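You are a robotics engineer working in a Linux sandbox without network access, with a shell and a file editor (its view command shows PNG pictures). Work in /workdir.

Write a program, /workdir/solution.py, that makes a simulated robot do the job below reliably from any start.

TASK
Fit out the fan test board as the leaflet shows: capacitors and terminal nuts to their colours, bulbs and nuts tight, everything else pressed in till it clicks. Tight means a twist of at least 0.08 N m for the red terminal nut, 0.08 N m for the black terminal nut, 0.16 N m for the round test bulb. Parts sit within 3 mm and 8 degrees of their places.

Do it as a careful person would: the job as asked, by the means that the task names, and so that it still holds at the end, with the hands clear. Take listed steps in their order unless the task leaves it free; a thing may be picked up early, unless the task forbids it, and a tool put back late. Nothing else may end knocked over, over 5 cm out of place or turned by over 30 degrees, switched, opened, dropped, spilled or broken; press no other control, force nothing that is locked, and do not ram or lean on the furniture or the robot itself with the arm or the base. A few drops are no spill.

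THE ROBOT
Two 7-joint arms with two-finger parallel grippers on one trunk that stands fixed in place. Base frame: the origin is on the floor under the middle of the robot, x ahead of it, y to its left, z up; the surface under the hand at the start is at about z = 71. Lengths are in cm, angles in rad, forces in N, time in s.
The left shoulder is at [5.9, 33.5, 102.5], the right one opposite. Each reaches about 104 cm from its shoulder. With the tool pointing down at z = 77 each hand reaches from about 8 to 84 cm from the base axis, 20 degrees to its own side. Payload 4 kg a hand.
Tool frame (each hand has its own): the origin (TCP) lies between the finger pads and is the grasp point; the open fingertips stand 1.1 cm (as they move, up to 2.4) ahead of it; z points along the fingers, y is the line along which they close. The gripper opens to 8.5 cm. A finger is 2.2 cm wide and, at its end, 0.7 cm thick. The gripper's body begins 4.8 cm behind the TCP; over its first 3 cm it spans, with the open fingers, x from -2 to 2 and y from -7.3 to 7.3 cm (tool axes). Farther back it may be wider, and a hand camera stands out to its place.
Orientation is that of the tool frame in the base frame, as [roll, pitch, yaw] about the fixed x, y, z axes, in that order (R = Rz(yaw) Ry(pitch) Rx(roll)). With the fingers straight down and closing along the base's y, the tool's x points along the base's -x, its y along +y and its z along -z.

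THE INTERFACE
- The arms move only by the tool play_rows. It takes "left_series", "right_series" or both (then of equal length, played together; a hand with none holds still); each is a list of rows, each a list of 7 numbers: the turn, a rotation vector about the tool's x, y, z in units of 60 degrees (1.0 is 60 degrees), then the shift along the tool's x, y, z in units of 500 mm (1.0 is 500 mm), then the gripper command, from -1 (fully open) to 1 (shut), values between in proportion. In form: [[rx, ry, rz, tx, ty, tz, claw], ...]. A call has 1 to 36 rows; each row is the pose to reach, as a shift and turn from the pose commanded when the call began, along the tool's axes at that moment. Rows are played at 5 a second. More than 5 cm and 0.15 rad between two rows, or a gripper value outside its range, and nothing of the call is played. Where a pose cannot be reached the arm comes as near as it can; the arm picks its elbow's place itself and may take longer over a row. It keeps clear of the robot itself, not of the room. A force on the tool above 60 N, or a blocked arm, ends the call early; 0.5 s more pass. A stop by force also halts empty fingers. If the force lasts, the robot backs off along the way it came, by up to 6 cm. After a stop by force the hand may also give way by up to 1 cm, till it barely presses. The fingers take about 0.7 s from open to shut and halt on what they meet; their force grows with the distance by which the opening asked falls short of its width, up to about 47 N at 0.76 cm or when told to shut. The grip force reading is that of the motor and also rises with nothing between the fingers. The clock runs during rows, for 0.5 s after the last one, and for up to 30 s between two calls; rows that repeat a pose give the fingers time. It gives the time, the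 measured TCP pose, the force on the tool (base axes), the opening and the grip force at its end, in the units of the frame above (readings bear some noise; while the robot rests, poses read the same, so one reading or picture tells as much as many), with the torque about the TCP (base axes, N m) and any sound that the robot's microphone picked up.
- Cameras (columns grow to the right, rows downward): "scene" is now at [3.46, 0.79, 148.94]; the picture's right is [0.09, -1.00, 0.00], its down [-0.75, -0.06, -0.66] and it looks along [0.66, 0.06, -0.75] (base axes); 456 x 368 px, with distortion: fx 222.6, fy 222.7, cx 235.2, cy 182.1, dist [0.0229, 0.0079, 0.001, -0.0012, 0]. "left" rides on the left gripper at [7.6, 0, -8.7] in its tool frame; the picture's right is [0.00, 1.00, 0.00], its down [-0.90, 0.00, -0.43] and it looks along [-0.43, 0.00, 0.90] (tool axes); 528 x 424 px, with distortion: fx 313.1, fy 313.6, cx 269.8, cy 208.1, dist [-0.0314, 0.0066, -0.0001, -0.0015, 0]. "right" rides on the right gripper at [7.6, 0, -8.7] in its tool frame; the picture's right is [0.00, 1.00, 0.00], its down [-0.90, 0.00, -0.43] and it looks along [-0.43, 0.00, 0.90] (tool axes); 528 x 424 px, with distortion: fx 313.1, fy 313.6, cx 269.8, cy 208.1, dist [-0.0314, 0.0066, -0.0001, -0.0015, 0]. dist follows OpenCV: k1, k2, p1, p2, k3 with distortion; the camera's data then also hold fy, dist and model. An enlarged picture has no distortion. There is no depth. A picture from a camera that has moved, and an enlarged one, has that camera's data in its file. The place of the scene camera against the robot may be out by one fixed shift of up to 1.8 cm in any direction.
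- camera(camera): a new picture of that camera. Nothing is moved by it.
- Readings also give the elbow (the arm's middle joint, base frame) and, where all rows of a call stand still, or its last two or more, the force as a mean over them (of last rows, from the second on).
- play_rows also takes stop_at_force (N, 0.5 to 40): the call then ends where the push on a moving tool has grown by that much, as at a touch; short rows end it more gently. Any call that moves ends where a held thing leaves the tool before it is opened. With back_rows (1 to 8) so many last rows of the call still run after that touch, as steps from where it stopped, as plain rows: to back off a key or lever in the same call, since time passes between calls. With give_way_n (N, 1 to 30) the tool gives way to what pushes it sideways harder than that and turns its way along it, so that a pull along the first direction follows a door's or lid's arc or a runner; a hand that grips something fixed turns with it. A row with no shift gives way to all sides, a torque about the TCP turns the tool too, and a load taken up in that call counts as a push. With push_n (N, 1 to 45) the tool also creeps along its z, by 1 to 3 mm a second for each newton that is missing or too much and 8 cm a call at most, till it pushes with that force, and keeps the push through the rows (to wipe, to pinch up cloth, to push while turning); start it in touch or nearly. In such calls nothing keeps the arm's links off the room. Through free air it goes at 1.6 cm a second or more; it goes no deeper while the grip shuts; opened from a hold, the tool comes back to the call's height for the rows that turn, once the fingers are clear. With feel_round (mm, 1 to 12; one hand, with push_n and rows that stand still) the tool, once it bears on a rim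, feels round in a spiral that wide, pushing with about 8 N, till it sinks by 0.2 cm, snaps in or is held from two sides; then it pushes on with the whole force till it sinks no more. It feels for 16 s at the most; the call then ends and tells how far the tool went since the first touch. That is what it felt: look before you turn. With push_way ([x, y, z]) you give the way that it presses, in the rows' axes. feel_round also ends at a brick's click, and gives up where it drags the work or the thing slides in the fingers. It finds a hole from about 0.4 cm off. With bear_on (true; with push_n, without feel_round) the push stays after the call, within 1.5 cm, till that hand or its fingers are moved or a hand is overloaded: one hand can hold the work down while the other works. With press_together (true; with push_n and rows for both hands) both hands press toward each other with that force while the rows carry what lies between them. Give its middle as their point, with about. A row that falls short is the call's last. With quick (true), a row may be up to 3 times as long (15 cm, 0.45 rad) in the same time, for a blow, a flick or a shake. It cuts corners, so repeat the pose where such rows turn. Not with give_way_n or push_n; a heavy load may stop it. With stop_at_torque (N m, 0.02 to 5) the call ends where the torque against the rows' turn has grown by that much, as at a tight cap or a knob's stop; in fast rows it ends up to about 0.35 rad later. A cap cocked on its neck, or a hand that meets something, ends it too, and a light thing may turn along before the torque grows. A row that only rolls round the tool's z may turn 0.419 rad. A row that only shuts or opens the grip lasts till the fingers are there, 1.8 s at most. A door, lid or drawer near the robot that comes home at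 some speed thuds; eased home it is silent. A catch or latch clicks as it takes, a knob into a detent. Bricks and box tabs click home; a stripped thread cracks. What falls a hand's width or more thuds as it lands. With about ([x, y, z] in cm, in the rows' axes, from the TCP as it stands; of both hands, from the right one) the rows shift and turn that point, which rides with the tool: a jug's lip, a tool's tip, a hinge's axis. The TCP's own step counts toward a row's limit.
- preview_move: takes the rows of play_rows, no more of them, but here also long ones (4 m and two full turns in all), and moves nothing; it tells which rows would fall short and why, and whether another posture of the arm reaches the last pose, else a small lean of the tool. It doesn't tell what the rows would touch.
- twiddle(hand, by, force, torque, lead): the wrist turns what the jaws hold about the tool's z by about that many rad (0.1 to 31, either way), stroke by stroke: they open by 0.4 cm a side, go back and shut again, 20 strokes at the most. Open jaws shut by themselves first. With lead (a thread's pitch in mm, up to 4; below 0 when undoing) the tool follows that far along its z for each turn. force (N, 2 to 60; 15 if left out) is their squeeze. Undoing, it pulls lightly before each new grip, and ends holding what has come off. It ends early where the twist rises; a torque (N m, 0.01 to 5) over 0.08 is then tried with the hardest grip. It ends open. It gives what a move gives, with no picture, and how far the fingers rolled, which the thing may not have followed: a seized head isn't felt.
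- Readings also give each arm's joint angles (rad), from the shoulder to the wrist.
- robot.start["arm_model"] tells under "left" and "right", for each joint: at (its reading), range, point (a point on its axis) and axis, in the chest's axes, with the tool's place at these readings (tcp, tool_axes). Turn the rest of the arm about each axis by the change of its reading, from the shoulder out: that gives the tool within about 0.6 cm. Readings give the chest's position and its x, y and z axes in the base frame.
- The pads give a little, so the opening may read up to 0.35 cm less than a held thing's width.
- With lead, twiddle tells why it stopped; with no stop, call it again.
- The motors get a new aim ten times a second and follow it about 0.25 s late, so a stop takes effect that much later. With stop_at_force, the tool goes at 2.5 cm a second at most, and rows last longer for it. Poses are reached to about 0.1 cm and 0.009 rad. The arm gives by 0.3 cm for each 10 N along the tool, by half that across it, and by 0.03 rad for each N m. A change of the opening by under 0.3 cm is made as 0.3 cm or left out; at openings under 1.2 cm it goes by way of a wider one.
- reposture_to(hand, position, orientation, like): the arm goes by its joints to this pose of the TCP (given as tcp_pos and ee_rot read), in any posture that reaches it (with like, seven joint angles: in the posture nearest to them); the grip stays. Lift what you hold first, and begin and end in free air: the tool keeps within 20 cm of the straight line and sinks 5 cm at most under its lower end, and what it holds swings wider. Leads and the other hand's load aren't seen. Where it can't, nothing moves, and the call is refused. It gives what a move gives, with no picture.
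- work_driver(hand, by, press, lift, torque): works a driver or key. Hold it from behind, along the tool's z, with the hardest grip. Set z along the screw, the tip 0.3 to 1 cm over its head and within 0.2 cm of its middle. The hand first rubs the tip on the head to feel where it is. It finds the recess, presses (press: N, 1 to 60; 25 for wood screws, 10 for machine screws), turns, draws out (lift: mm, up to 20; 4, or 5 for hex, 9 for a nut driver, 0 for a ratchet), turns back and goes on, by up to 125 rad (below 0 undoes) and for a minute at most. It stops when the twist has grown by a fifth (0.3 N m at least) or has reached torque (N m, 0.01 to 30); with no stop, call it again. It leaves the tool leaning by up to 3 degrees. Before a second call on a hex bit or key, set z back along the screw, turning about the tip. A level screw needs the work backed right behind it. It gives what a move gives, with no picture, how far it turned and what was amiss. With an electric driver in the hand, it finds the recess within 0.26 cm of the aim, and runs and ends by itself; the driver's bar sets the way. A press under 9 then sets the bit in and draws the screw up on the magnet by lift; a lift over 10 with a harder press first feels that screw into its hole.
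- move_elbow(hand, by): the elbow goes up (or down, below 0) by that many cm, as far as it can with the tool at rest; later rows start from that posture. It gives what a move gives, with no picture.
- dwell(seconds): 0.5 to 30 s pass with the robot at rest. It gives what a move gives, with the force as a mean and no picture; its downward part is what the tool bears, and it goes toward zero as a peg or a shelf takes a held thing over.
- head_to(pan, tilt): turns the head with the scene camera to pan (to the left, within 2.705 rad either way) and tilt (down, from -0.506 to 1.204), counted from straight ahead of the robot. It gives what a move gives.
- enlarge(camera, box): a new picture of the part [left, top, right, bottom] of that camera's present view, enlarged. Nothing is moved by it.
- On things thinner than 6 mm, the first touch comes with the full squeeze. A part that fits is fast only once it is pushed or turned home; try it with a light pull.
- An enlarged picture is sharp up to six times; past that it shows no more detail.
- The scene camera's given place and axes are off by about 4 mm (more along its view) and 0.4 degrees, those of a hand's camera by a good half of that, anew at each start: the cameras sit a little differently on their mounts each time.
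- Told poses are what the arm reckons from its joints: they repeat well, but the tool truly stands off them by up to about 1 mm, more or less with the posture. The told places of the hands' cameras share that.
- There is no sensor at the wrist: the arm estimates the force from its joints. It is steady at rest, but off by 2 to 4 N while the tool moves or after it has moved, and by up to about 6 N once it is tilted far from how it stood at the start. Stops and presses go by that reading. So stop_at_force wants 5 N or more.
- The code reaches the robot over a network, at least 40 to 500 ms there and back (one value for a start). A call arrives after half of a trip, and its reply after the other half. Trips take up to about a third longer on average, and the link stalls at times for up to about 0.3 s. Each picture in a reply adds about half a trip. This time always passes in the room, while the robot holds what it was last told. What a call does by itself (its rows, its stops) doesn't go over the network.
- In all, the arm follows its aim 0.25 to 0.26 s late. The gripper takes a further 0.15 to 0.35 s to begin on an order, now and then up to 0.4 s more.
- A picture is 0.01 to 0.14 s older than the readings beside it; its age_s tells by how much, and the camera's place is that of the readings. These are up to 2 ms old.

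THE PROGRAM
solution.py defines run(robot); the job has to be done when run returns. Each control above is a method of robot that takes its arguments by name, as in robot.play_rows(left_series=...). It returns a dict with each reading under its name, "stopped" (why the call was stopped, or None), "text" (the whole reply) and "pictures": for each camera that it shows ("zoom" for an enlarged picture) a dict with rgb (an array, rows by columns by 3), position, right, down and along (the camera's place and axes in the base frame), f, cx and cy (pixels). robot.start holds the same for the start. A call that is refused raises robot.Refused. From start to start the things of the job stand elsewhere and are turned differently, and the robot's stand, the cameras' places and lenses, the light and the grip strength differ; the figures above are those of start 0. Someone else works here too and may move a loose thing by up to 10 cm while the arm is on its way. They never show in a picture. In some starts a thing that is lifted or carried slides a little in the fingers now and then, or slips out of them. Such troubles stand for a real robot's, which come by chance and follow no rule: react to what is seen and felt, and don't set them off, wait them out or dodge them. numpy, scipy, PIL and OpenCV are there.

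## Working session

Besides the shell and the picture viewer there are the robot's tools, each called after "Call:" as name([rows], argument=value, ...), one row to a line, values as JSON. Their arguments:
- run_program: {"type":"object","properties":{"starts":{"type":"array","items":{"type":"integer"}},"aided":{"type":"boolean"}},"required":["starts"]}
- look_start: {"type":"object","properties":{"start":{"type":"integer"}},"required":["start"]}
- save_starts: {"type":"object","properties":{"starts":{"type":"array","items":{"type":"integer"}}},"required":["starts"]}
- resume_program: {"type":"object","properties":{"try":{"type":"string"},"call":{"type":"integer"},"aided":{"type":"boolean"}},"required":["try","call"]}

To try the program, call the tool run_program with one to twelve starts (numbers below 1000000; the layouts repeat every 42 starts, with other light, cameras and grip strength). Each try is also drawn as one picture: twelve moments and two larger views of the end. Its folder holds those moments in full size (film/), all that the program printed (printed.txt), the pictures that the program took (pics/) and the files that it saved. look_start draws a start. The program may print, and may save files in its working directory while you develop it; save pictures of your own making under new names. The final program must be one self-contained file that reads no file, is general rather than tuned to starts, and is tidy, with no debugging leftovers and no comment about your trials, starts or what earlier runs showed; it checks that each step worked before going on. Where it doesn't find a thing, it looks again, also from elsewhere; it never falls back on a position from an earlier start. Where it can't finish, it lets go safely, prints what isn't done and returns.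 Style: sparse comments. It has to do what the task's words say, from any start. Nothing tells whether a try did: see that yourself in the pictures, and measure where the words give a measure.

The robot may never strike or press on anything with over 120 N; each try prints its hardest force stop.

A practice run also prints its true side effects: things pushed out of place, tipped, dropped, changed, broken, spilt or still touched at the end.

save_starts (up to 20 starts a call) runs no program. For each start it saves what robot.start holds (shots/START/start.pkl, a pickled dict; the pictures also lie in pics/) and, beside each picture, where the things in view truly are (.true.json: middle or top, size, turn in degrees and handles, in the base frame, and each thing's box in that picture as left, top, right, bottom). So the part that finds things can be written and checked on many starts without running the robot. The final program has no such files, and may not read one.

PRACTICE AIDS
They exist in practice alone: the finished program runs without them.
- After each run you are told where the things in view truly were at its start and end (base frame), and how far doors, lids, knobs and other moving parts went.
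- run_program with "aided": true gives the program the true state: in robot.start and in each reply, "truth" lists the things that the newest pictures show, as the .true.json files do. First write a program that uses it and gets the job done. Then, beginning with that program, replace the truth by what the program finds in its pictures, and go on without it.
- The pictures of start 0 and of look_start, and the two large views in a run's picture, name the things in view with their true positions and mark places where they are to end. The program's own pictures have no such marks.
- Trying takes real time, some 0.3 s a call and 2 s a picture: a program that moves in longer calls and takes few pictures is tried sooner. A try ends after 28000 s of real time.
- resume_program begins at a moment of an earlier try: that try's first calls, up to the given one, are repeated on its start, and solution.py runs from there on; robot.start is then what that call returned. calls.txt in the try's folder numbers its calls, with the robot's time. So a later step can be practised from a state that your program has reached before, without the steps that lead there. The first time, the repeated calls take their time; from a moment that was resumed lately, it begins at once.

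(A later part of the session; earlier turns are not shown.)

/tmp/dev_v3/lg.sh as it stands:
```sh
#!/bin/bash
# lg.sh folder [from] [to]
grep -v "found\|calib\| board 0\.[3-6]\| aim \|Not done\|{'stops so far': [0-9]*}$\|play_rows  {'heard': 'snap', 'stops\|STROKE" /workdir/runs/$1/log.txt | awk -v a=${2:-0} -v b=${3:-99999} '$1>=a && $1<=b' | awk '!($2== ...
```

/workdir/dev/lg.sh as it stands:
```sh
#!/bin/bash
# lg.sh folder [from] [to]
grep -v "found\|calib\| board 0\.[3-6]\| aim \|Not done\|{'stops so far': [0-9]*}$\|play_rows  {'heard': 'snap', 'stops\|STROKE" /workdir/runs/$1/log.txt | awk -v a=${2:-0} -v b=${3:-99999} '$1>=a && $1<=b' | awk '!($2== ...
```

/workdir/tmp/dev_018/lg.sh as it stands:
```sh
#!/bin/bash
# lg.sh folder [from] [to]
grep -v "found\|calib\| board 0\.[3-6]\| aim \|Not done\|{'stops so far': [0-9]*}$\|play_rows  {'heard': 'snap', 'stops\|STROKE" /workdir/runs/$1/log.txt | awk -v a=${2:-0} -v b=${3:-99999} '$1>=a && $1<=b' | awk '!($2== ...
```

Call:
run_program(starts=[1,3,5,6,7,9,11,4,15], aided=true)

```text
start 1: the program ran to its end; ended at 2088 s after 992 calls; force stops 0; side effects: none; picture: runs/021_start1/film.png
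truly, at the start (base frame, cm): fan test board middle [70.5, 4.0, 74.7], turned -90.0 degrees; white rocker module middle [52.6, -6.2, 72.1], turned -64.0 degrees; white rocker module middle [65.0, -24.3, 72.9], turned -68.0 degrees; white rocker module middle [52.2, -30.7, 72.9], turned 135.0 degrees; white rocker module middle [59.2, -36.6, 72.9], turned -20.0 degrees; cream regulator module middle [53.7, -12.9, 73.5], turned 25.0 degrees; black regulator knob middle [72.1, -23.1, 72.7], turned 79.0 degrees; red neon lens middle [52.6, -24.6, 72.6], turned 81.0 degrees; white test capacitor middle [79.5, -19.9, 72.6], turned -51.0 degrees; yellow test capacitor middle [74.4, -35.5, 73.0], turned 178.0 degrees; blue test capacitor middle [86.7, -28.6, 72.2], turned 101.0 degrees; green test capacitor middle [86.4, -20.4, 72.2], turned -13.0 degrees; porcelain fuse carrier middle [63.3, 38.4, 72.9], turned 107.0 degrees; porcelain fuse carrier middle [61.5, 28.2, 72.8], turned -164.0 degrees; porcelain fuse carrier middle [52.6, 34.2, 72.8], turned 151.0 degrees; black shorting link middle [52.2, 27.2, 72.5], turned 161.0 degrees
truly, at the end (base frame, cm): fan test board middle [70.4, 4.0, 74.7], turned -90.0 degrees; white rocker module middle [70.4, -5.0, 76.0], turned -90.0 degrees; white rocker module middle [70.4, 3.6, 76.0], turned -90.0 degrees; white rocker module middle [70.4, -9.3, 76.0], turned -90.0 degrees; white rocker module middle [70.4, -0.7, 76.0], turned 90.0 degrees; cream regulator module middle [70.3, 15.2, 76.3], turned 90.0 degrees; black regulator knob middle [70.3, 15.2, 78.0], turned 5.0 degrees; red neon lens middle [70.3, 9.0, 75.9], turned -27.0 degrees; white test capacitor middle [77.6, 3.6, 77.9], turned -126.0 degrees; yellow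 test capacitor middle [77.6, -0.7, 77.9], turned -64.0 degrees; blue test capacitor middle [77.6, -5.0, 77.9], turned 2.0 degrees; green test capacitor middle [77.6, -9.3, 78.0], turned -100.0 degrees; porcelain fuse carrier middle [63.2, 8.6, 77.7], turned -90.0 degrees; porcelain fuse carrier middle [63.1, 12.8, 77.7], turned 90.0 degrees; porcelain fuse carrier middle [63.1, 17.0, 77.7], turned -90.0 degrees; black shorting link middle [63.2, 3.6, 76.3], turned 91.0 degrees

start 3: the program ran to its end; ended at 2367 s after 1142 calls; force stops 2, the hardest at 60 N; side effects: none; picture: runs/021_start3/film.png
truly, at the start (base frame, cm): fan test board middle [70.5, -1.0, 74.7], turned -90.0 degrees; white rocker module middle [63.6, -26.3, 72.9], turned -79.0 degrees; white rocker module middle [56.9, -26.2, 72.9], turned -6.0 degrees; white rocker module middle [67.1, -34.2, 72.9], turned -95.0 degrees; white rocker module middle [70.1, -41.1, 72.9], turned 11.0 degrees; cream regulator module middle [52.3, -16.6, 73.4], turned 37.0 degrees; black regulator knob middle [61.6, -34.1, 72.7], turned -127.0 degrees; red neon lens middle [51.7, -29.7, 72.6], turned 70.0 degrees; white test capacitor middle [88.2, -29.3, 72.2], turned 0.0 degrees; yellow test capacitor middle [73.3, -31.4, 73.0], turned 120.0 degrees; blue test capacitor middle [79.4, -33.4, 72.6], turned 54.0 degrees; green test capacitor middle [81.6, -19.5, 72.2], turned 2.0 degrees; porcelain fuse carrier middle [64.7, 37.5, 73.7], turned -90.0 degrees; porcelain fuse carrier middle [52.1, 20.6, 72.8], turned -176.0 degrees; porcelain fuse carrier middle [61.6, 22.3, 72.8], turned 142.0 degrees; black shorting link middle [53.4, 36.9, 72.5], turned 130.0 degrees
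truly, at the end (base frame, cm): fan test board middle [70.6, -1.3, 74.7], turned -91.0 degrees; white rocker module middle [70.5, -6.0, 76.0], turned 89.0 degrees; white rocker module middle [70.4, -10.3, 76.0], turned 89.0 degrees; white rocker module middle [70.3, -14.6, 76.0], turned -91.0 degrees; white rocker module middle [70.6, -1.7, 76.0], turned -91.0 degrees; cream regulator module middle [70.8, 9.9, 76.3], turned 89.0 degrees; black regulator knob middle [70.8, 9.9, 78.0], turned 159.0 degrees; red neon lens middle [70.7, 3.7, 75.9], turned -28.0 degrees; white test capacitor middle [77.8, -1.8, 77.9], turned -120.0 degrees; yellow test capacitor middle [77.7, -6.1, 77.9], turned -69.0 degrees; blue test capacitor middle [77.6, -10.4, 77.9], turned 18.0 degrees; green test capacitor middle [77.5, -14.7, 77.9], turned -145.0 degrees; porcelain fuse carrier middle [63.5, 3.4, 77.7], turned -91.0 degrees; porcelain fuse carrier middle [63.7, 11.8, 77.6], turned -91.0 degrees; porcelain fuse carrier middle [63.6, 7.6, 77.7], turned -91.0 degrees; black shorting link middle [63.3, -5.8, 76.3], turned 89.0 degrees

start 5: the program ran to its end; ended at 2217 s after 904 calls; force stops 1, the hardest at 60 N; side effects: none; picture: runs/021_start5/film.png
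truly, at the start (base frame, cm): fan test board middle [65.5, 9.0, 74.7], turned -90.0 degrees; white rocker module middle [53.6, -11.1, 72.9], turned -133.0 degrees; white rocker module middle [50.9, -18.3, 72.9], turned 144.0 degrees; white rocker module middle [60.4, -10.0, 72.9], turned 81.0 degrees; white rocker module middle [47.0, -34.0, 72.9], turned -127.0 degrees; cream regulator module middle [46.7, -8.1, 73.6], turned -145.0 degrees; black regulator knob middle [48.9, -1.4, 71.9], turned -17.0 degrees; red neon lens middle [58.7, -27.2, 72.6], turned 71.0 degrees; white test capacitor middle [81.7, -12.5, 72.2], turned -37.0 degrees; yellow test capacitor middle [78.2, -12.9, 72.2], turned 160.0 degrees; blue test capacitor middle [69.1, -24.5, 73.0], turned 56.0 degrees; green test capacitor middle [75.7, -25.1, 72.2], turned -159.0 degrees; porcelain fuse carrier middle [56.3, 49.2, 73.0], turned 87.0 degrees; porcelain fuse carrier middle [56.1, 40.1, 72.9], turned 147.0 degrees; porcelain fuse carrier middle [48.0, 21.4, 72.0], turned 106.0 degrees; black shorting link middle [51.2, 49.0, 73.6], turned -90.0 degrees
truly, at the end (base frame, cm): fan test board middle [65.5, 8.9, 74.7], turned -90.0 degrees; white rocker module middle [65.6, -4.4, 76.0], turned -90.0 degrees; white rocker module middle [65.5, 8.5, 76.0], turned 91.0 degrees; white rocker module middle [65.5, -0.1, 76.0], turned 90.0 degrees; white rocker module middle [65.5, 4.2, 76.0], turned -89.0 degrees; cream regulator module middle [65.4, 20.1, 76.3], turned -90.0 degrees; black regulator knob middle [65.4, 20.1, 78.0], turned 133.0 degrees; red neon lens middle [65.4, 13.9, 75.9], turned 123.0 degrees; white test capacitor middle [72.7, 8.5, 77.9], turned 128.0 degrees; yellow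 test capacitor middle [72.7, 4.2, 77.9], turned -53.0 degrees; blue test capacitor middle [72.7, -0.1, 77.9], turned 5.0 degrees; green test capacitor middle [72.7, -4.3, 77.9], turned -136.0 degrees; porcelain fuse carrier middle [58.2, 21.9, 77.7], turned 90.0 degrees; porcelain fuse carrier middle [58.2, 17.7, 77.7], turned 90.0 degrees; porcelain fuse carrier middle [58.3, 13.5, 77.7], turned -90.0 degrees; black shorting link middle [58.3, 4.2, 76.3], turned -90.0 degrees

start 6: the program ran to its end; ended at 2153 s after 1047 calls; force stops 0; side effects: none; picture: runs/021_start6/film.png
truly, at the start (base frame, cm): fan test board middle [65.5, -6.0, 74.7], turned -90.0 degrees; white rocker module middle [57.7, -38.6, 72.9], turned 69.0 degrees; white rocker module middle [62.9, -41.7, 72.9], turned 174.0 degrees; white rocker module middle [50.8, -20.9, 72.1], turned 6.0 degrees; white rocker module middle [71.8, -47.6, 72.9], turned -106.0 degrees; cream regulator module middle [46.6, -35.0, 73.7], turned -86.0 degrees; black regulator knob middle [53.6, -27.7, 72.7], turned 24.0 degrees; red neon lens middle [58.8, -43.9, 72.6], turned -120.0 degrees; white test capacitor middle [75.8, -25.3, 72.2], turned 12.0 degrees; yellow test capacitor middle [80.2, -34.7, 72.2], turned -137.0 degrees; green test capacitor middle [77.0, -31.2, 72.2], turned -3.0 degrees; porcelain fuse carrier middle [56.5, 32.5, 72.8], turned 17.0 degrees; porcelain fuse carrier middle [53.5, 16.6, 72.8], turned 94.0 degrees; porcelain fuse carrier middle [61.0, 17.5, 73.7], turned -93.0 degrees; black shorting link middle [48.9, 19.4, 72.5], turned -177.0 degrees; black shorting link middle [49.7, 32.7, 72.5], turned -144.0 degrees
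truly, at the end (base frame, cm): fan test board middle [65.4, -5.9, 74.7], turned -90.0 degrees; white rocker module middle [65.4, -14.9, 76.0], turned -89.0 degrees; white rocker module middle [65.4, -10.6, 76.0], turned -90.0 degrees; white rocker module middle [65.4, -6.3, 76.0], turned 90.0 degrees; white rocker module middle [65.5, -19.2, 76.0], turned -89.0 degrees; cream regulator module middle [65.3, 5.3, 76.3], turned 90.0 degrees; black regulator knob middle [65.3, 5.3, 78.0], turned -66.0 degrees; red neon lens middle [65.4, -0.9, 75.9], turned -48.0 degrees; white test capacitor middle [72.6, -6.3, 77.9], turned 100.0 degrees; yellow test capacitor middle [72.6, -10.6, 77.9], turned -101.0 degrees; blue test capacitor middle [72.7, -14.9, 77.9], turned -52.0 degrees; green test capacitor middle [72.7, -19.2, 77.9], turned -161.0 degrees; porcelain fuse carrier middle [58.1, 7.0, 77.7], turned -90.0 degrees; porcelain fuse carrier middle [58.2, 2.8, 77.7], turned -90.0 degrees; porcelain fuse carrier middle [58.2, -1.4, 77.6], turned -90.0 degrees; black shorting link middle [58.2, -6.4, 76.3], turned 90.0 degrees

start 7: the program ran to its end; ended at 1990 s after 926 calls; force stops 0; side effects: none; picture: runs/021_start7/film.png
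truly, at the start (base frame, cm): fan test board middle [55.5, -11.0, 74.7], turned -90.0 degrees; white rocker module middle [47.7, -30.6, 72.9], turned 174.0 degrees; white rocker module middle [55.2, -30.8, 72.9], turned 44.0 degrees; white rocker module middle [47.6, -49.0, 72.9], turned -74.0 degrees; white rocker module middle [40.4, -53.8, 72.9], turned -87.0 degrees; cream regulator module middle [43.6, -43.1, 73.7], turned -76.0 degrees; black regulator knob middle [37.1, -20.3, 71.9], turned -172.0 degrees; red neon lens middle [54.3, -36.5, 72.6], turned 110.0 degrees; white test capacitor middle [61.6, -40.4, 73.0], turned -154.0 degrees; yellow test capacitor middle [70.3, -35.4, 72.2], turned -1.0 degrees; blue test capacitor middle [71.1, -46.8, 72.2], turned -105.0 degrees; green test capacitor middle [58.2, -51.1, 73.0], turned -36.0 degrees; porcelain fuse carrier middle [44.1, 28.6, 72.9], turned -60.0 degrees; porcelain fuse carrier middle [43.3, 10.8, 72.8], turned -105.0 degrees; porcelain fuse carrier middle [50.4, 12.4, 73.7], turned -86.0 degrees; black shorting link middle [37.1, 17.7, 72.5], turned -154.0 degrees
truly, at the end (base frame, cm): fan test board middle [55.4, -10.9, 74.7], turned -90.0 degrees; white rocker module middle [55.5, -19.9, 76.0], turned 90.0 degrees; white rocker module middle [55.4, -11.3, 76.0], turned -89.0 degrees; white rocker module middle [55.5, -24.2, 76.0], turned -89.0 degrees; white rocker module middle [55.4, -15.6, 76.0], turned 90.0 degrees; cream regulator module middle [55.4, 0.3, 76.3], turned -90.0 degrees; black regulator knob middle [55.4, 0.3, 78.0], turned -81.0 degrees; red neon lens middle [55.4, -5.9, 75.9], turned -45.0 degrees; white test capacitor middle [62.6, -11.3, 77.9], turned 125.0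 degrees; yellow test capacitor middle [62.6, -15.6, 77.9], turned -44.0 degrees; blue test capacitor middle [62.7, -19.9, 77.9], turned -45.0 degrees; green test capacitor middle [62.7, -24.2, 77.9], turned 4.0 degrees; porcelain fuse carrier middle [48.2, 2.0, 77.6], turned 90.0 degrees; porcelain fuse carrier middle [48.2, -2.2, 77.7], turned -90.0 degrees; porcelain fuse carrier middle [48.2, -6.4, 77.7], turned -90.0 degrees; black shorting link middle [48.2, -11.4, 76.3], turned 90.0 degrees

start 9: the program ran to its end; ended at 2047 s after 994 calls; force stops 0; side effects: none; picture: runs/021_start9/film.png
truly, at the start (base frame, cm): fan test board middle [65.5, -1.0, 74.7], turned -90.0 degrees; white rocker module middle [47.9, -10.5, 72.1], turned -115.0 degrees; white rocker module middle [61.3, -32.7, 72.9], turned -72.0 degrees; white rocker module middle [46.5, -17.2, 72.6], turned 90.0 degrees; white rocker module middle [51.2, -44.9, 72.7], turned -90.0 degrees; cream regulator module middle [49.8, -24.8, 73.7], turned -57.0 degrees; black regulator knob middle [57.7, -27.8, 72.7], turned -133.0 degrees; red neon lens middle [60.3, -39.5, 72.6], turned -77.0 degrees; white test capacitor middle [75.7, -32.3, 72.2], turned -179.0 degrees; yellow test capacitor middle [69.4, -29.7, 73.0], turned 101.0 degrees; blue test capacitor middle [68.6, -25.2, 73.0], turned -160.0 degrees; green test capacitor middle [76.9, -26.8, 72.2], turned -44.0 degrees; porcelain fuse carrier middle [59.7, 37.5, 73.7], turned -90.0 degrees; porcelain fuse carrier middle [59.7, 29.5, 73.7], turned -90.0 degrees; porcelain fuse carrier middle [51.7, 21.6, 72.8], turned 133.0 degrees; black shorting link middle [46.3, 32.7, 72.5], turned 170.0 degrees
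truly, at the end (base frame, cm): fan test board middle [65.4, -1.0, 74.7], turned -90.0 degrees; white rocker module middle [65.4, -1.4, 76.0], turned 89.0 degrees; white rocker module middle [65.3, -10.0, 76.1], turned -90.0 degrees; white rocker module middle [65.4, -5.7, 76.0], turned 90.0 degrees; white rocker module middle [65.3, -14.3, 76.0], turned 90.0 degrees; cream regulator module middle [65.5, 10.2, 76.3], turned -90.0 degrees; black regulator knob middle [65.5, 10.2, 78.0], turned 138.0 degrees; red neon lens middle [65.4, 4.0, 75.9], turned 138.0 degrees; white test capacitor middle [72.6, -1.4, 77.9], turned -137.0 degrees; yellow test capacitor middle [72.6, -5.7, 77.9], turned 109.0 degrees; blue test capacitor middle [72.5, -10.0, 77.9], turned -123.0 degrees; green test capacitor middle [72.5, -14.3, 77.9], turned -61.0 degrees; porcelain fuse carrier middle [58.2, 3.7, 77.7], turned 90.0 degrees; porcelain fuse carrier middle [58.3, 7.9, 77.7], turned 90.0 degrees; porcelain fuse carrier middle [58.3, 12.1, 77.7], turned 90.0 degrees; black shorting link middle [58.2, -5.6, 76.3], turned 90.0 degrees

start 11: the program ran to its end; ended at 2298 s after 958 calls; force stops 0; side effects: none; picture: runs/021_start11/film.png
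truly, at the start (base frame, cm): fan test board middle [55.5, -1.0, 74.7], turned -90.0 degrees; white rocker module middle [36.6, -34.0, 72.9], turned 150.0 degrees; white rocker module middle [49.9, -30.7, 72.9], turned 9.0 degrees; white rocker module middle [43.8, -35.4, 72.9], turned -78.0 degrees; white rocker module middle [40.0, -43.5, 72.9], turned -94.0 degrees; cream regulator module middle [40.6, -23.8, 73.7], turned 81.0 degrees; black regulator knob middle [49.9, -36.3, 72.7], turned 100.0 degrees; red neon lens middle [54.6, -30.7, 72.6], turned 47.0 degrees; white test capacitor middle [61.8, -35.2, 73.0], turned 30.0 degrees; yellow test capacitor middle [59.2, -22.2, 74.1], turned -90.0 degrees; blue test capacitor middle [70.8, -29.6, 72.2], turned -48.0 degrees; green test capacitor middle [69.8, -33.9, 72.2], turned -53.0 degrees; porcelain fuse carrier middle [44.0, 36.7, 72.8], turned 91.0 degrees; porcelain fuse carrier middle [50.6, 30.4, 73.7], turned -88.0 degrees; porcelain fuse carrier middle [50.9, 22.4, 73.7], turned -88.0 degrees; black shorting link middle [38.0, 12.2, 71.7], turned 68.0 degrees
truly, at the end (base frame, cm): fan test board middle [55.4, -1.0, 74.7], turned -90.0 degrees; white rocker module middle [55.3, -14.3, 76.0], turned 90.0 degrees; white rocker module middle [55.4, -10.0, 76.0], turned 90.0 degrees; white rocker module middle [55.4, -1.4, 76.0], turned 90.0 degrees; white rocker module middle [55.4, -5.7, 76.0], turned -91.0 degrees; cream regulator module middle [55.5, 10.2, 76.3], turned -90.0 degrees; black regulator knob middle [55.5, 10.2, 78.0], turned 129.0 degrees; red neon lens middle [55.5, 4.0, 75.9], turned 94.0 degrees; white test capacitor middle [62.6, -1.4, 77.9], turned -12.0 degrees; yellow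 test capacitor middle [62.6, -5.7, 77.9], turned -153.0 degrees; blue test capacitor middle [62.6, -10.0, 77.9], turned 110.0 degrees; green test capacitor middle [62.5, -14.3, 77.9], turned -109.0 degrees; porcelain fuse carrier middle [48.3, 12.1, 77.6], turned -90.0 degrees; porcelain fuse carrier middle [48.3, 7.9, 77.7], turned -90.0 degrees; porcelain fuse carrier middle [48.3, 3.7, 77.7], turned 90.0 degrees; black shorting link middle [48.2, -1.3, 76.3], turned -90.0 degrees

start 4: the program ran to its end; ended at 2091 s after 1011 calls; force stops 0; side effects: none; picture: runs/021_start4/film.png
truly, at the start (base frame, cm): fan test board middle [70.5, -1.0, 74.7], turned -90.0 degrees; white rocker module middle [60.4, -37.9, 72.9], turned 140.0 degrees; white rocker module middle [54.8, -12.8, 72.1], turned 136.0 degrees; white rocker module middle [56.6, -28.1, 72.9], turned 106.0 degrees; white rocker module middle [76.3, -42.0, 72.9], turned -25.0 degrees; cream regulator module middle [53.6, -21.4, 73.7], turned 59.0 degrees; black regulator knob middle [51.7, -37.0, 72.7], turned 75.0 degrees; red neon lens middle [51.5, -30.8, 72.6], turned 80.0 degrees; white test capacitor middle [84.5, -20.9, 72.2], turned -51.0 degrees; yellow test capacitor middle [82.5, -25.7, 72.2], turned -126.0 degrees; blue test capacitor middle [80.9, -35.4, 72.2], turned 174.0 degrees; green test capacitor middle [85.1, -29.7, 72.2], turned 48.0 degrees; porcelain fuse carrier middle [64.7, 37.5, 73.7], turned -90.0 degrees; porcelain fuse carrier middle [64.7, 29.5, 73.7], turned -90.0 degrees; porcelain fuse carrier middle [57.2, 19.5, 72.8], turned -128.0 degrees; black shorting link middle [56.2, 39.0, 73.6], turned -90.0 degrees
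truly, at the end (base frame, cm): fan test board middle [70.4, -1.0, 74.7], turned -90.0 degrees; white rocker module middle [70.4, -10.0, 76.0], turned 90.0 degrees; white rocker module middle [70.4, -5.7, 76.0], turned -90.0 degrees; white rocker module middle [70.4, -14.3, 76.0], turned 90.0 degrees; white rocker module middle [70.4, -1.4, 76.0], turned -90.0 degrees; cream regulator module middle [70.3, 10.2, 76.3], turned 90.0 degrees; black regulator knob middle [70.3, 10.2, 78.0], turned 75.0 degrees; red neon lens middle [70.4, 4.0, 75.9], turned -3.0 degrees; white test capacitor middle [77.6, -1.3, 78.0], turned 15.0 degrees; yellow test capacitor middle [77.6, -5.6, 78.0], turned -131.0 degrees; blue test capacitor middle [77.6, -9.9, 77.9], turned -149.0 degrees; green test capacitor middle [77.6, -14.2, 77.9], turned -105.0 degrees; porcelain fuse carrier middle [63.2, 7.8, 77.7], turned 90.0 degrees; porcelain fuse carrier middle [63.2, 3.6, 77.7], turned 90.0 degrees; porcelain fuse carrier middle [63.2, 12.0, 77.7], turned -90.0 degrees; black shorting link middle [63.2, -1.4, 76.3], turned -89.0 degrees

start 15: the program ran to its end; ended at 2557 s after 1076 calls; force stops 0; side effects: none; picture: runs/021_start15/film.png
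truly, at the start (base frame, cm): fan test board middle [70.5, -6.0, 74.7], turned -90.0 degrees; white rocker module middle [69.1, -26.4, 72.9], turned 103.0 degrees; white rocker module middle [68.0, -37.8, 72.9], turned -32.0 degrees; white rocker module middle [60.6, -44.2, 72.9], turned 79.0 degrees; white rocker module middle [61.8, -49.3, 72.9], turned -86.0 degrees; cream regulator module middle [52.8, -19.9, 72.9], turned -76.0 degrees; black regulator knob middle [55.7, -30.8, 72.7], turned 48.0 degrees; red neon lens middle [70.5, -31.5, 72.6], turned -132.0 degrees; white test capacitor middle [84.3, -39.9, 72.2], turned 20.0 degrees; yellow test capacitor middle [75.5, -37.7, 73.0], turned 102.0 degrees; blue test capacitor middle [74.2, -45.8, 74.1], turned -90.0 degrees; green test capacitor middle [80.5, -32.1, 72.2], turned -24.0 degrees; porcelain fuse carrier middle [60.8, 13.5, 72.8], turned -107.0 degrees; porcelain fuse carrier middle [64.5, 22.1, 72.8], turned -81.0 degrees; porcelain fuse carrier middle [54.8, 10.1, 72.5], turned -86.0 degrees; black shorting link middle [57.9, 34.2, 73.6], turned -86.0 degrees
truly, at the end (base frame, cm): fan test board middle [71.0, -6.3, 74.7], turned -93.0 degrees; white rocker module middle [71.0, -6.7, 76.0], turned 87.0 degrees; white rocker module middle [70.8, -11.0, 76.0], turned 88.0 degrees; white rocker module middle [70.6, -15.3, 76.0], turned -92.0 degrees; white rocker module middle [70.4, -19.6, 76.0], turned -92.0 degrees; cream regulator module middle [71.5, 4.8, 76.3], turned -92.0 degrees; black regulator knob middle [71.5, 4.8, 78.0], turned 15.0 degrees; red neon lens middle [71.2, -1.3, 75.9], turned -109.0 degrees; white test capacitor middle [78.2, -7.1, 77.9], turned -48.0 degrees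; yellow test capacitor middle [78.0, -11.4, 77.9], turned -58.0 degrees; blue test capacitor middle [77.8, -15.7, 77.9], turned 31.0 degrees; green test capacitor middle [77.6, -20.0, 77.9], turned -109.0 degrees; porcelain fuse carrier middle [64.3, 2.8, 77.7], turned -93.0 degrees; porcelain fuse carrier middle [64.0, -1.4, 77.7], turned -93.0 degrees; porcelain fuse carrier middle [64.4, 7.0, 77.7], turned 87.0 degrees; black shorting link middle [63.8, -6.4, 76.3], turned -92.0 degrees
```

```bash
cd /workdir; for s in 1 3 4 5 6 7 9 11 15; do echo "== $s"; grep -E "SETBACK|Not done|SCREWED|Traceback|END|nudge|shift|blocked|passed its limit|UNWIND|REFUSED|board moved" runs/021_start$s/log.txt | cut -c1-140; done
```

```text
== 1
  360.0     ! right play_rows stopped in row 8 (right hand): the arm was blocked; the commanded pose is now the measured one {'heard': 'snap
  738.1     ! left play_rows stopped in row 8 (left hand): the arm was blocked; the commanded pose is now the measured one {'heard': 'snap'}
 1158.8  > nudge left [61.6  47.3  74.41] [-0.46 -1.11  0.  ]
 1187.7   board moved [ 0.18  0.07 -0.02] [-0.  -0.   0.4]
 1187.7  > nudge left [61.22 46.55 74.47] [-0.46 -1.11  0.  ]
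 1453.5   SCREWED red nut 40.1 True
 1656.7   SCREWED black nut 42.17 True
 1858.3   SCREWED bulb 18.48 True
 2081.3   SCREWED bulb 18.52 True
 2088.2 END cpu 93 real 2853
== 3
  281.5     ! left play_rows stopped in row 3 (left hand): the force on the tool passed its limit at 60 N (the readings are from after the  
  375.7     ! right play_rows stopped in row 8 (right hand): the force on the tool passed its limit at 60 N (the readings are from after the
  668.0 SETBACK the white capacitor is not where it was
  961.8  > shift right 3.9 w 2.4 (array([ 81.1, -20.2,  74.2]), 'tilt', 15) 0.5
 1617.0   SCREWED red nut 40.12 True
 1872.6   SCREWED black nut 38.04 True
 1920.7 SETBACK the bulb slipped
 1938.3   board moved [ 0.13 -0.37 -0.02] [ 0.   0.  -1.1]
 1938.3 SETBACK the bulb already stands in its place
 2130.9   SCREWED bulb 17.72 True
 2359.2   SCREWED bulb 18.69 True
 2367.3 END cpu 100 real 3258
== 4
  192.7     ! left play_rows stopped in row 8 (left hand): the arm was blocked; the commanded pose is now the measured one {'heard': 'snap'}
 1355.5   SCREWED red nut 42.2 True
 1573.1   SCREWED black nut 42.19 True
 1828.0   SCREWED bulb 18.36 True
 1829.9  > shift left 0.9 w 4.5 (array([60.2, 35. , 75.2]), 'tilt', 12) 0.5
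 2083.0   SCREWED bulb 19.02 True
 2090.8 END cpu 83 real 2871
== 5
  208.4     ! left play_rows stopped in row 7 (left hand): the force on the tool passed its limit at 60 N (the readings are from after the  
  641.8  > shift right 2.5 w 4.6 (array([ 77.8, -12.7,  73.7]), 'tilt', 15) 0.5
  953.7 UNWIND left (0.07280109889279948, 0.004111831163103264) [-1.53  0.44 -1.48  1.82  0.46  1.31 -0.06] (array([[-1.59,  0.45, -1.58,  1
 1607.9   SCREWED red nut 42.18 True
 1804.5   SCREWED black nut 42.18 True
 1985.2   SCREWED bulb 17.73 True
 2208.9   SCREWED bulb 17.96 True
 2216.9 END cpu 89 real 2949
== 6
  628.6 SETBACK the white capacitor slipped
  715.4  > shift right 1.5 w 2.4 (array([ 80.8, -34.1,  73.9]), 'tilt', 15) 0.5
 1532.0   SCREWED red nut 42.2 True
 1741.4   SCREWED black nut 38.08 True
 1961.0   SCREWED bulb 19.11 True
 2146.3   SCREWED bulb 18.38 True
 2153.1 END cpu 95 real 2976
== 7
  604.6 SETBACK the white capacitor is not where it was
  616.2   board moved [-0.06  0.09 -0.  ] [-0.  0. -0.]
 1017.0  > shift right 2.5 w 3.2 (array([39.4, 27. , 74.4]), 'tilt', 5) 0.5
 1477.8   SCREWED red nut 42.24 True
 1643.0   SCREWED black nut 42.21 True
 1812.9   SCREWED bulb 17.37 True
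 1982.6   SCREWED bulb 17.46 True
 1989.9 END cpu 91 real 2827
== 9
  827.3 SETBACK the blue capacitor slipped
  846.1   board moved [ 0.04 -0.1   0.01] [-0.1  0.  -0.4]
 1469.0   SCREWED red nut 40.12 True
 1680.8   SCREWED black nut 38.05 True
 1871.3   SCREWED bulb 18.38 True
 2040.0   SCREWED bulb 18.02 True
 2046.9 END cpu 96 real 2813
== 11
  496.8 SETBACK the regulator is not where it was
  527.0   board moved [ 0.03 -0.    0.  ] [ 0.  -0.   0.1]
  894.9 SETBACK the fingers missed the blue capacitor
  909.5   board moved [ 0.13 -0.03  0.01] [ 0.  -0.  -0.2]
 1640.7   SCREWED red nut 42.22 True
 1879.0   SCREWED black nut 38.07 True
 2060.1   SCREWED bulb 17.64 True
 2290.3   SCREWED bulb 17.19 True
 2297.8 END cpu 109 real 3080
== 15
 1791.7   SCREWED red nut 42.21 True
 1987.1   SCREWED black nut 42.22 True
 2040.8 SETBACK the bulb slipped
 2060.0   board moved [ 0.57 -0.49  0.01] [-0.   0.  -2.7]
 2060.0 SETBACK the bulb already stands in its place
 2244.4   SCREWED bulb 18.2 True
 2246.6  > shift left 0.7 w 4.5 (array([64.2, 28.6, 74.8]), 'tilt', 15) 0.5
 2549.1   SCREWED bulb 18.33 True
 2556.8 END cpu 98 real 3472
```

```bash
cd /workdir; W=170 dev/lg.sh 021_start3 1874 1945; awk '$1>1905 && $1<1925' runs/021_start3/mycalls.txt | cut -c1-330; W=170 dev/lg.sh 021_start15 1988 2065;  awk '$1>2022 && $1<2045' runs/021_start15/mycalls.txt | cut -c1-330
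```

```text
 1874.5 ===== 18 bulb at (7.2, 5.5) on the board cpu 89 real 2579
 1874.5 > pick left 2.1 w 4.5 ([73.6, 35. , 77.8]), 'tilt', 27) 0.5
 1885.2 sees 0.48 [0.14 0.08]
 1892.2 in hand 0.11 new 6 [8.9 9.4] [-0.07 0.02 0.06] [ 0.2 -3. -0.1] 
 1895.8 > insert left 2.1 w 4.5 ([77.4, 4.1, 82.4]), 'tilt', 27) 0.5
 1916.2 TOUCH bulb -1.27 of 2.15 [ 0.06 -0.04]
 1920.7 ! left play_rows stopped in row 14 (left hand): the held thing left the tool; the commanded pose is now the measured one {'left hand out of reach, approached as f
 1920.7 SETBACK the bulb slipped
 1938.3 board moved [ 0.13 -0.37 -0.02] [ 0. 0. -1.1]
 1938.3 inspect [75.37 6.38 71.02] missing []
 1938.3 SETBACK the bulb already stands in its place
 1938.3 turn left -5.76 -6.81 3.19 30
 1944.6 board 0.75 [ 0.02 -0.06 0.01] -1.1
 1905.5 play_rows {'left_series': 1} p [77.42, 4.1, 87.09] F [-1.8, 0.6, -0.2] M [-0.02, -0.16, -0.37] w 4.25 18.0 q [0.419, 1.196, -0.538, 0.565, 0.949, 1.311, 1.84]  
 1908.3 play_rows {'left_series': 4, 'stop_at_force': 8} p [77.31, 4.47, 85.48] F [-0.9, -1.0, 0.3] M [0.09, -0.02, -0.17] w 4.25 18.3 q [0.415, 1.187, -0.511, 0.651, 0.976, 1.251, 1.775]  
 1910.5 play_rows {'left_series': 1} p [77.38, 4.45, 84.95] F [-0.9, 0.1, -0.6] M [0.03, 0.08, -0.09] w 4.25 18.1 q [0.41, 1.203, -0.522, 0.623, 0.963, 1.26, 1.798]  
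 1911.4 play_rows {'left_series': 1} p [77.39, 4.57, 84.95] F [-0.9, -0.8, -0.7] M [0.19, 0.03, -0.02] w 4.25 19.1 q [0.408, 1.201, -0.52, 0.63, 0.963, 1.258, 1.796]  
 1916.2 play_rows {'left_series': 23, 'stop_at_force': 8} p [77.48, 4.47, 83.36] F [-0.9, 0.9, -0.2] M [-0.18, -0.14, -0.16] w 4.25 18.8 q [0.412, 1.222, -0.51, 0.634, 0.965, 1.237, 1.782] stopped in row 20 (left hand): the force on the tool changed by as much as was asked; the commanded pose now l 
 1917.1 play_rows {'left_series': 1, 'push_n': 5, 'push_way': [0.46, -0.01, 0.89]} p [77.47, 4.48, 83.36] F [0.9, 0.6, 1.9] M [-0.17, -0.02, -0.15] w 4.25 18.2 q [0.412, 1.22, -0.508, 0.639, 0.965, 1.234, 1.778]  
 1920.7 play_rows {'left_series': 17, 'push_n': 7, 'push_way': [0.46, -0.01, 0.89]} p [75.34, 6.56, 79.32] F [-1.0, -1.0, 1.4] M [0.17, 0.22, -0.13] w 3.89 0.1 q [-0.108, 1.384, -1.306, 0.979, 1.253, 1.084, 3.081] stopped in row 14 (left hand): the held thing left the tool; the commanded pose is now the measured one {'left hand 
 1921.8 play_rows {'left_series': 1} p [75.35, 6.57, 79.33] F [-1.8, -1.6, 1.1] M [0.16, 0.22, -0.11] w 3.89 0.1 q [-0.106, 1.384, -1.306, 0.976, 1.253, 1.086, 3.082]  
 1922.9 play_rows {'left_series': 2} p [75.45, 6.69, 81.59] F [-0.9, 0.7, -3.0] M [-0.15, -0.03, -0.5] w 3.92 0.0 q [-0.112, 1.415, -1.464, 0.96, 1.377, 1.197, 3.065]  
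 1989.2 ===== 18 bulb at (7.2, 5.5) on the board cpu 83 real 2741
 1989.2 > pick left 2.2 w 4.5 ([75.5, 31.2, 77.7]), 'tilt', 28) 0.5
 2000.9 sees 0.45 [0.14 0.01]
 2009.2 in hand 0.17 new 6 [ 8. 10.6] [-0.12 0.03 -0.04] [ 0.1 -3. -0. ] 
 2012.4 > insert left 1.4 w 4.5 ([77.3, -0.6, 82.3]), 'tilt', 27) 0.5
 2036.2 TOUCH bulb -1.17 of 2.15 [0.04 0.03]
 2040.8 ! left play_rows stopped in row 12 (left hand): the held thing left the tool; the commanded pose is now the measured one {'left hand out of reach, approached as f
 2040.8 SETBACK the bulb slipped
 2060.0 board moved [ 0.57 -0.49 0.01] [-0. 0. -2.7]
 2060.0 inspect [74.02 2.58 71. ] missing []
 2060.0 SETBACK the bulb already stands in its place
 2060.0 turn left -6.02 -7.33 2.69 30
 2023.2 play_rows {'left_series': 5} p [77.25, -0.63, 86.88] F [-1.0, 1.9, 0.5] M [-0.29, 0.11, -0.06] w 4.4 23.1 q [0.518, 1.131, -0.195, 0.648, 0.592, 1.105, 2.117]  
 2027.1 play_rows {'left_series': 4, 'stop_at_force': 8} p [77.36, -0.52, 85.22] F [-0.9, 1.5, 0.2] M [-0.42, -0.19, -0.07] w 4.4 23.1 q [0.52, 1.143, -0.185, 0.677, 0.6, 1.063, 2.084]  
 2030.3 play_rows {'left_series': 1} p [77.2, -0.64, 84.88] F [-0.1, 1.2, 0.3] M [-0.37, -0.05, 0.02] w 4.4 22.7 q [0.524, 1.145, -0.183, 0.684, 0.602, 1.056, 2.077]  
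 2031.4 play_rows {'left_series': 1} p [77.31, -0.53, 84.59] F [0.2, 0.0, 0.0] M [-0.2, -0.11, 0.11] w 4.4 22.7 q [0.52, 1.148, -0.182, 0.686, 0.602, 1.051, 2.077]  
 2036.2 play_rows {'left_series': 21, 'stop_at_force': 8} p [77.33, -0.55, 83.27] F [0.4, 1.2, 0.9] M [-0.25, 0.08, 0.0] w 4.4 22.8 q [0.522, 1.162, -0.176, 0.698, 0.609, 1.026, 2.063] stopped in row 19 (left hand): the force on the tool changed by as much as was asked; the commanded pose now l 
 2037.4 play_rows {'left_series': 1, 'push_n': 5, 'push_way': [0.46, -0.0, 0.89]} p [77.32, -0.55, 83.27] F [1.5, 2.6, 3.0] M [-0.25, 0.11, -0.01] w 4.4 23.2 q [0.524, 1.162, -0.176, 0.7, 0.609, 1.026, 2.061]  
 2040.8 play_rows {'left_series': 14, 'push_n': 7, 'push_way': [0.46, -0.0, 0.89]} p [74.31, 2.77, 78.97] F [0.0, 2.6, 3.7] M [-0.24, 0.08, -0.16] w 3.92 0.0 q [0.031, 1.398, -1.288, 0.796, 1.192, 1.204, 3.068] stopped in row 12 (left hand): the held thing left the tool; the commanded pose is now the measured one {'left hand out
 2042.0 play_rows {'left_series': 1} p [74.15, 2.68, 78.44] F [0.5, 2.9, 0.2] M [-0.19, 0.0, -0.07] w 3.92 0.0 q [0.031, 1.405, -1.288, 0.799, 1.192, 1.201, 3.068]  
 2043.5 play_rows {'left_series': 3} p [74.11, 2.72, 81.56] F [-0.4, 1.9, 1.2] M [-0.08, -0.09, 0.22] w 3.92 0.1 q [0.031, 1.386, -1.368, 0.78, 1.236, 1.274, 3.065]  
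```

```bash
cd /workdir; awk '$1>272 && $1<288' runs/021_start3/mycalls.txt | cut -c1-300; awk '$1>368 && $1<380' runs/021_start3/mycalls.txt | cut -c1-300; awk '$1>200 && $1<213' runs/021_start5/mycalls.txt | cut -c1-300; grep -h "THUMB" runs/021_start*/log.txt | awk '{k=$3; for(i=4;i<=NF;i++) if($i=="35"||$i=="45") f=$i; c=($0~/True/)?"click":"no"; print k,f,c}' | sort | uniq -c;  grep -h "PUSHED" runs/021_start*/log.txt | awk '{c=($0~/True/)?"click":"no"; print $3,c}' | sort | uniq -c
```

```text
  273.0 play_rows {'left_series': 5} p [70.78, -5.62, 85.04] F [-1.0, 1.3, 0.2] M [-0.03, 0.08, -0.18] w 4.0 0.0 q [0.665, 1.121, 0.251, 0.646, -0.089, 1.171, -0.56]  
  275.7 play_rows {'left_series': 8, 'stop_at_force': 8} p [70.77, -5.66, 81.19] F [-0.4, 1.4, 1.9] M [-0.16, 0.06, -0.06] w 0.0 30.4 q [0.667, 1.155, 0.244, 0.693, -0.089, 1.087, -0.557]  
  278.0 play_rows {'left_series': 11, 'stop_at_force': 8} p [70.79, -5.68, 80.54] F [-0.8, 1.0, 2.5] M [0.01, 0.13, -0.01] w 0.0 30.0 q [0.667, 1.162, 0.244, 0.698, -0.089, 1.075, -0.559] stopped in row 8 (left hand): the force on the tool changed by as much as was asked; the commanded pose now li 
  280.3 play_rows {'left_series': 8, 'push_n': 35, 'push_way': [-0.26, 0.0, 0.97], 'give_way_n': 3} p [70.94, -5.88, 80.39] F [-4.2, 2.6, 32.5] M [0.15, 0.17, 0.0] w 0.0 27.6 q [0.674, 1.148, 0.244, 0.747, -0.087, 1.014, -0.562]  
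  281.5 play_rows {'left_series': 8, 'push_n': 45, 'push_way': [-0.28, -0.01, 0.96], 'give_way_n': 3} p [70.86, -5.76, 80.0] F [-0.4, 2.0, 1.2] M [-0.27, 0.07, -0.23] w 0.0 30.5 q [0.672, 1.155, 0.243, 0.737, -0.086, 1.026, -0.56] stopped in row 3 (left hand): the force on the tool passed its limit 
  283.8 play_rows {'left_series': 8, 'push_n': 3, 'push_way': [-0.27, -0.01, 0.96], 'give_way_n': 3} p [70.89, -5.79, 80.0] F [-0.1, 2.0, 3.7] M [-0.25, -0.01, -0.19] w 0.0 29.9 q [0.672, 1.155, 0.243, 0.737, -0.086, 1.026, -0.56]  
  285.3 play_rows {'left_series': 4} p [70.81, -5.59, 85.05] F [-0.8, 2.0, 0.0] M [-0.26, -0.15, -0.27] w 0.0 30.5 q [0.663, 1.115, 0.243, 0.658, -0.082, 1.159, -0.557]  
  371.1 play_rows {'right_series': 8, 'stop_at_force': 8} p [70.47, -10.01, 81.03] F [0.4, -0.1, 0.2] M [0.05, -0.04, 0.04] w 0.0 29.9 q [0.414, 1.133, 0.248, 0.719, -0.234, 1.307, -0.241]  
  373.5 play_rows {'right_series': 11, 'stop_at_force': 8} p [70.48, -10.03, 80.36] F [-0.9, -0.3, 0.9] M [0.03, -0.1, 0.12] w 0.0 30.3 q [0.414, 1.14, 0.244, 0.721, -0.234, 1.297, -0.241] stopped in row 8 (right hand): the force on the tool changed by as much as was asked; the commanded pose now l 
  375.7 play_rows {'right_series': 8, 'push_n': 35, 'push_way': [-0.0, 0.0, 1.0], 'give_way_n': 3} p [70.43, -9.92, 79.86] F [-0.3, -0.2, -0.9] M [0.12, -0.07, 0.08] w 0.0 30.5 q [0.417, 1.147, 0.246, 0.723, -0.229, 1.292, -0.251] stopped in row 8 (right hand): the force on the tool passed its limit
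  378.0 play_rows {'right_series': 8, 'push_n': 3, 'push_way': [0.0, -0.0, 1.0], 'give_way_n': 3} p [70.42, -9.91, 79.86] F [-1.8, -0.8, 3.4] M [0.1, -0.01, 0.11] w 0.0 27.8 q [0.417, 1.148, 0.244, 0.721, -0.229, 1.292, -0.251]  
  379.5 play_rows {'right_series': 4} p [70.47, -10.05, 84.66] F [-0.9, -0.1, -1.1] M [0.07, -0.09, 0.05] w 0.0 30.9 q [0.41, 1.105, 0.246, 0.66, -0.22, 1.395, -0.26]  
  200.5 play_rows {'left_series': 4} p [65.58, 8.58, 85.0] F [0.8, 1.9, 0.4] M [-0.25, 0.28, -0.09] w 3.96 0.1 q [0.241, 1.009, -0.394, 0.922, 0.351, 1.269, 2.578]  
  203.9 play_rows {'left_series': 9, 'stop_at_force': 8} p [65.6, 8.67, 80.95] F [0.0, 1.1, 1.8] M [-0.21, -0.12, -0.03] w 0.0 37.3 q [0.23, 1.051, -0.391, 0.969, 0.361, 1.182, 2.569]  
  206.3 play_rows {'left_series': 10, 'stop_at_force': 8} p [65.57, 8.61, 80.32] F [-0.5, 0.6, 0.8] M [-0.07, -0.14, -0.03] w 0.0 37.6 q [0.232, 1.058, -0.391, 0.976, 0.365, 1.168, 2.566] stopped in row 8 (left hand): the force on the tool changed by as much as was asked; the commanded pose now li 
  208.4 play_rows {'left_series': 8, 'push_n': 35, 'push_way': [-0.0, 0.0, 1.0], 'give_way_n': 3} p [65.56, 8.61, 79.89] F [-0.3, 0.5, 0.8] M [-0.11, 0.07, -0.15] w 0.0 37.8 q [0.234, 1.061, -0.387, 0.983, 0.37, 1.157, 2.553] stopped in row 7 (left hand): the force on the tool passed its limit at 60
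  210.9 play_rows {'left_series': 8, 'push_n': 3, 'push_way': [0.0, -0.0, 1.0], 'give_way_n': 3} p [65.57, 8.6, 79.89] F [-0.6, 0.8, 3.4] M [-0.08, 0.14, -0.17] w 0.0 36.1 q [0.234, 1.061, -0.387, 0.981, 0.37, 1.157, 2.553]  
  212.6 play_rows {'left_series': 4} p [65.54, 8.59, 84.95] F [-0.6, 1.2, -0.8] M [-0.15, -0.17, -0.01] w 0.0 37.6 q [0.234, 1.004, -0.403, 0.934, 0.358, 1.257, 2.567]  
      3 blue 35 click
      1 fuse 35 click
      1 green 35 click
      3 knob 35 click
      7 link 35 click
      2 regulator 35 click
      2 regulator 35 no
      2 regulator 45 click
     22 rocker 35 click
      3 rocker 35 no
      3 rocker 45 click
      1 yellow 35 click
      1 yellow 35 no
      1 yellow 45 click
      6 blue click
      3 blue no
     25 fuse click
      2 fuse no
      8 green click
      1 green no
      6 knob click
      3 knob no
      7 lens click
     11 link click
      7 link no
      5 regulator click
      4 regulator no
     11 rocker click
     25 rocker no
      9 white click
      7 yellow click
      2 yellow no
```

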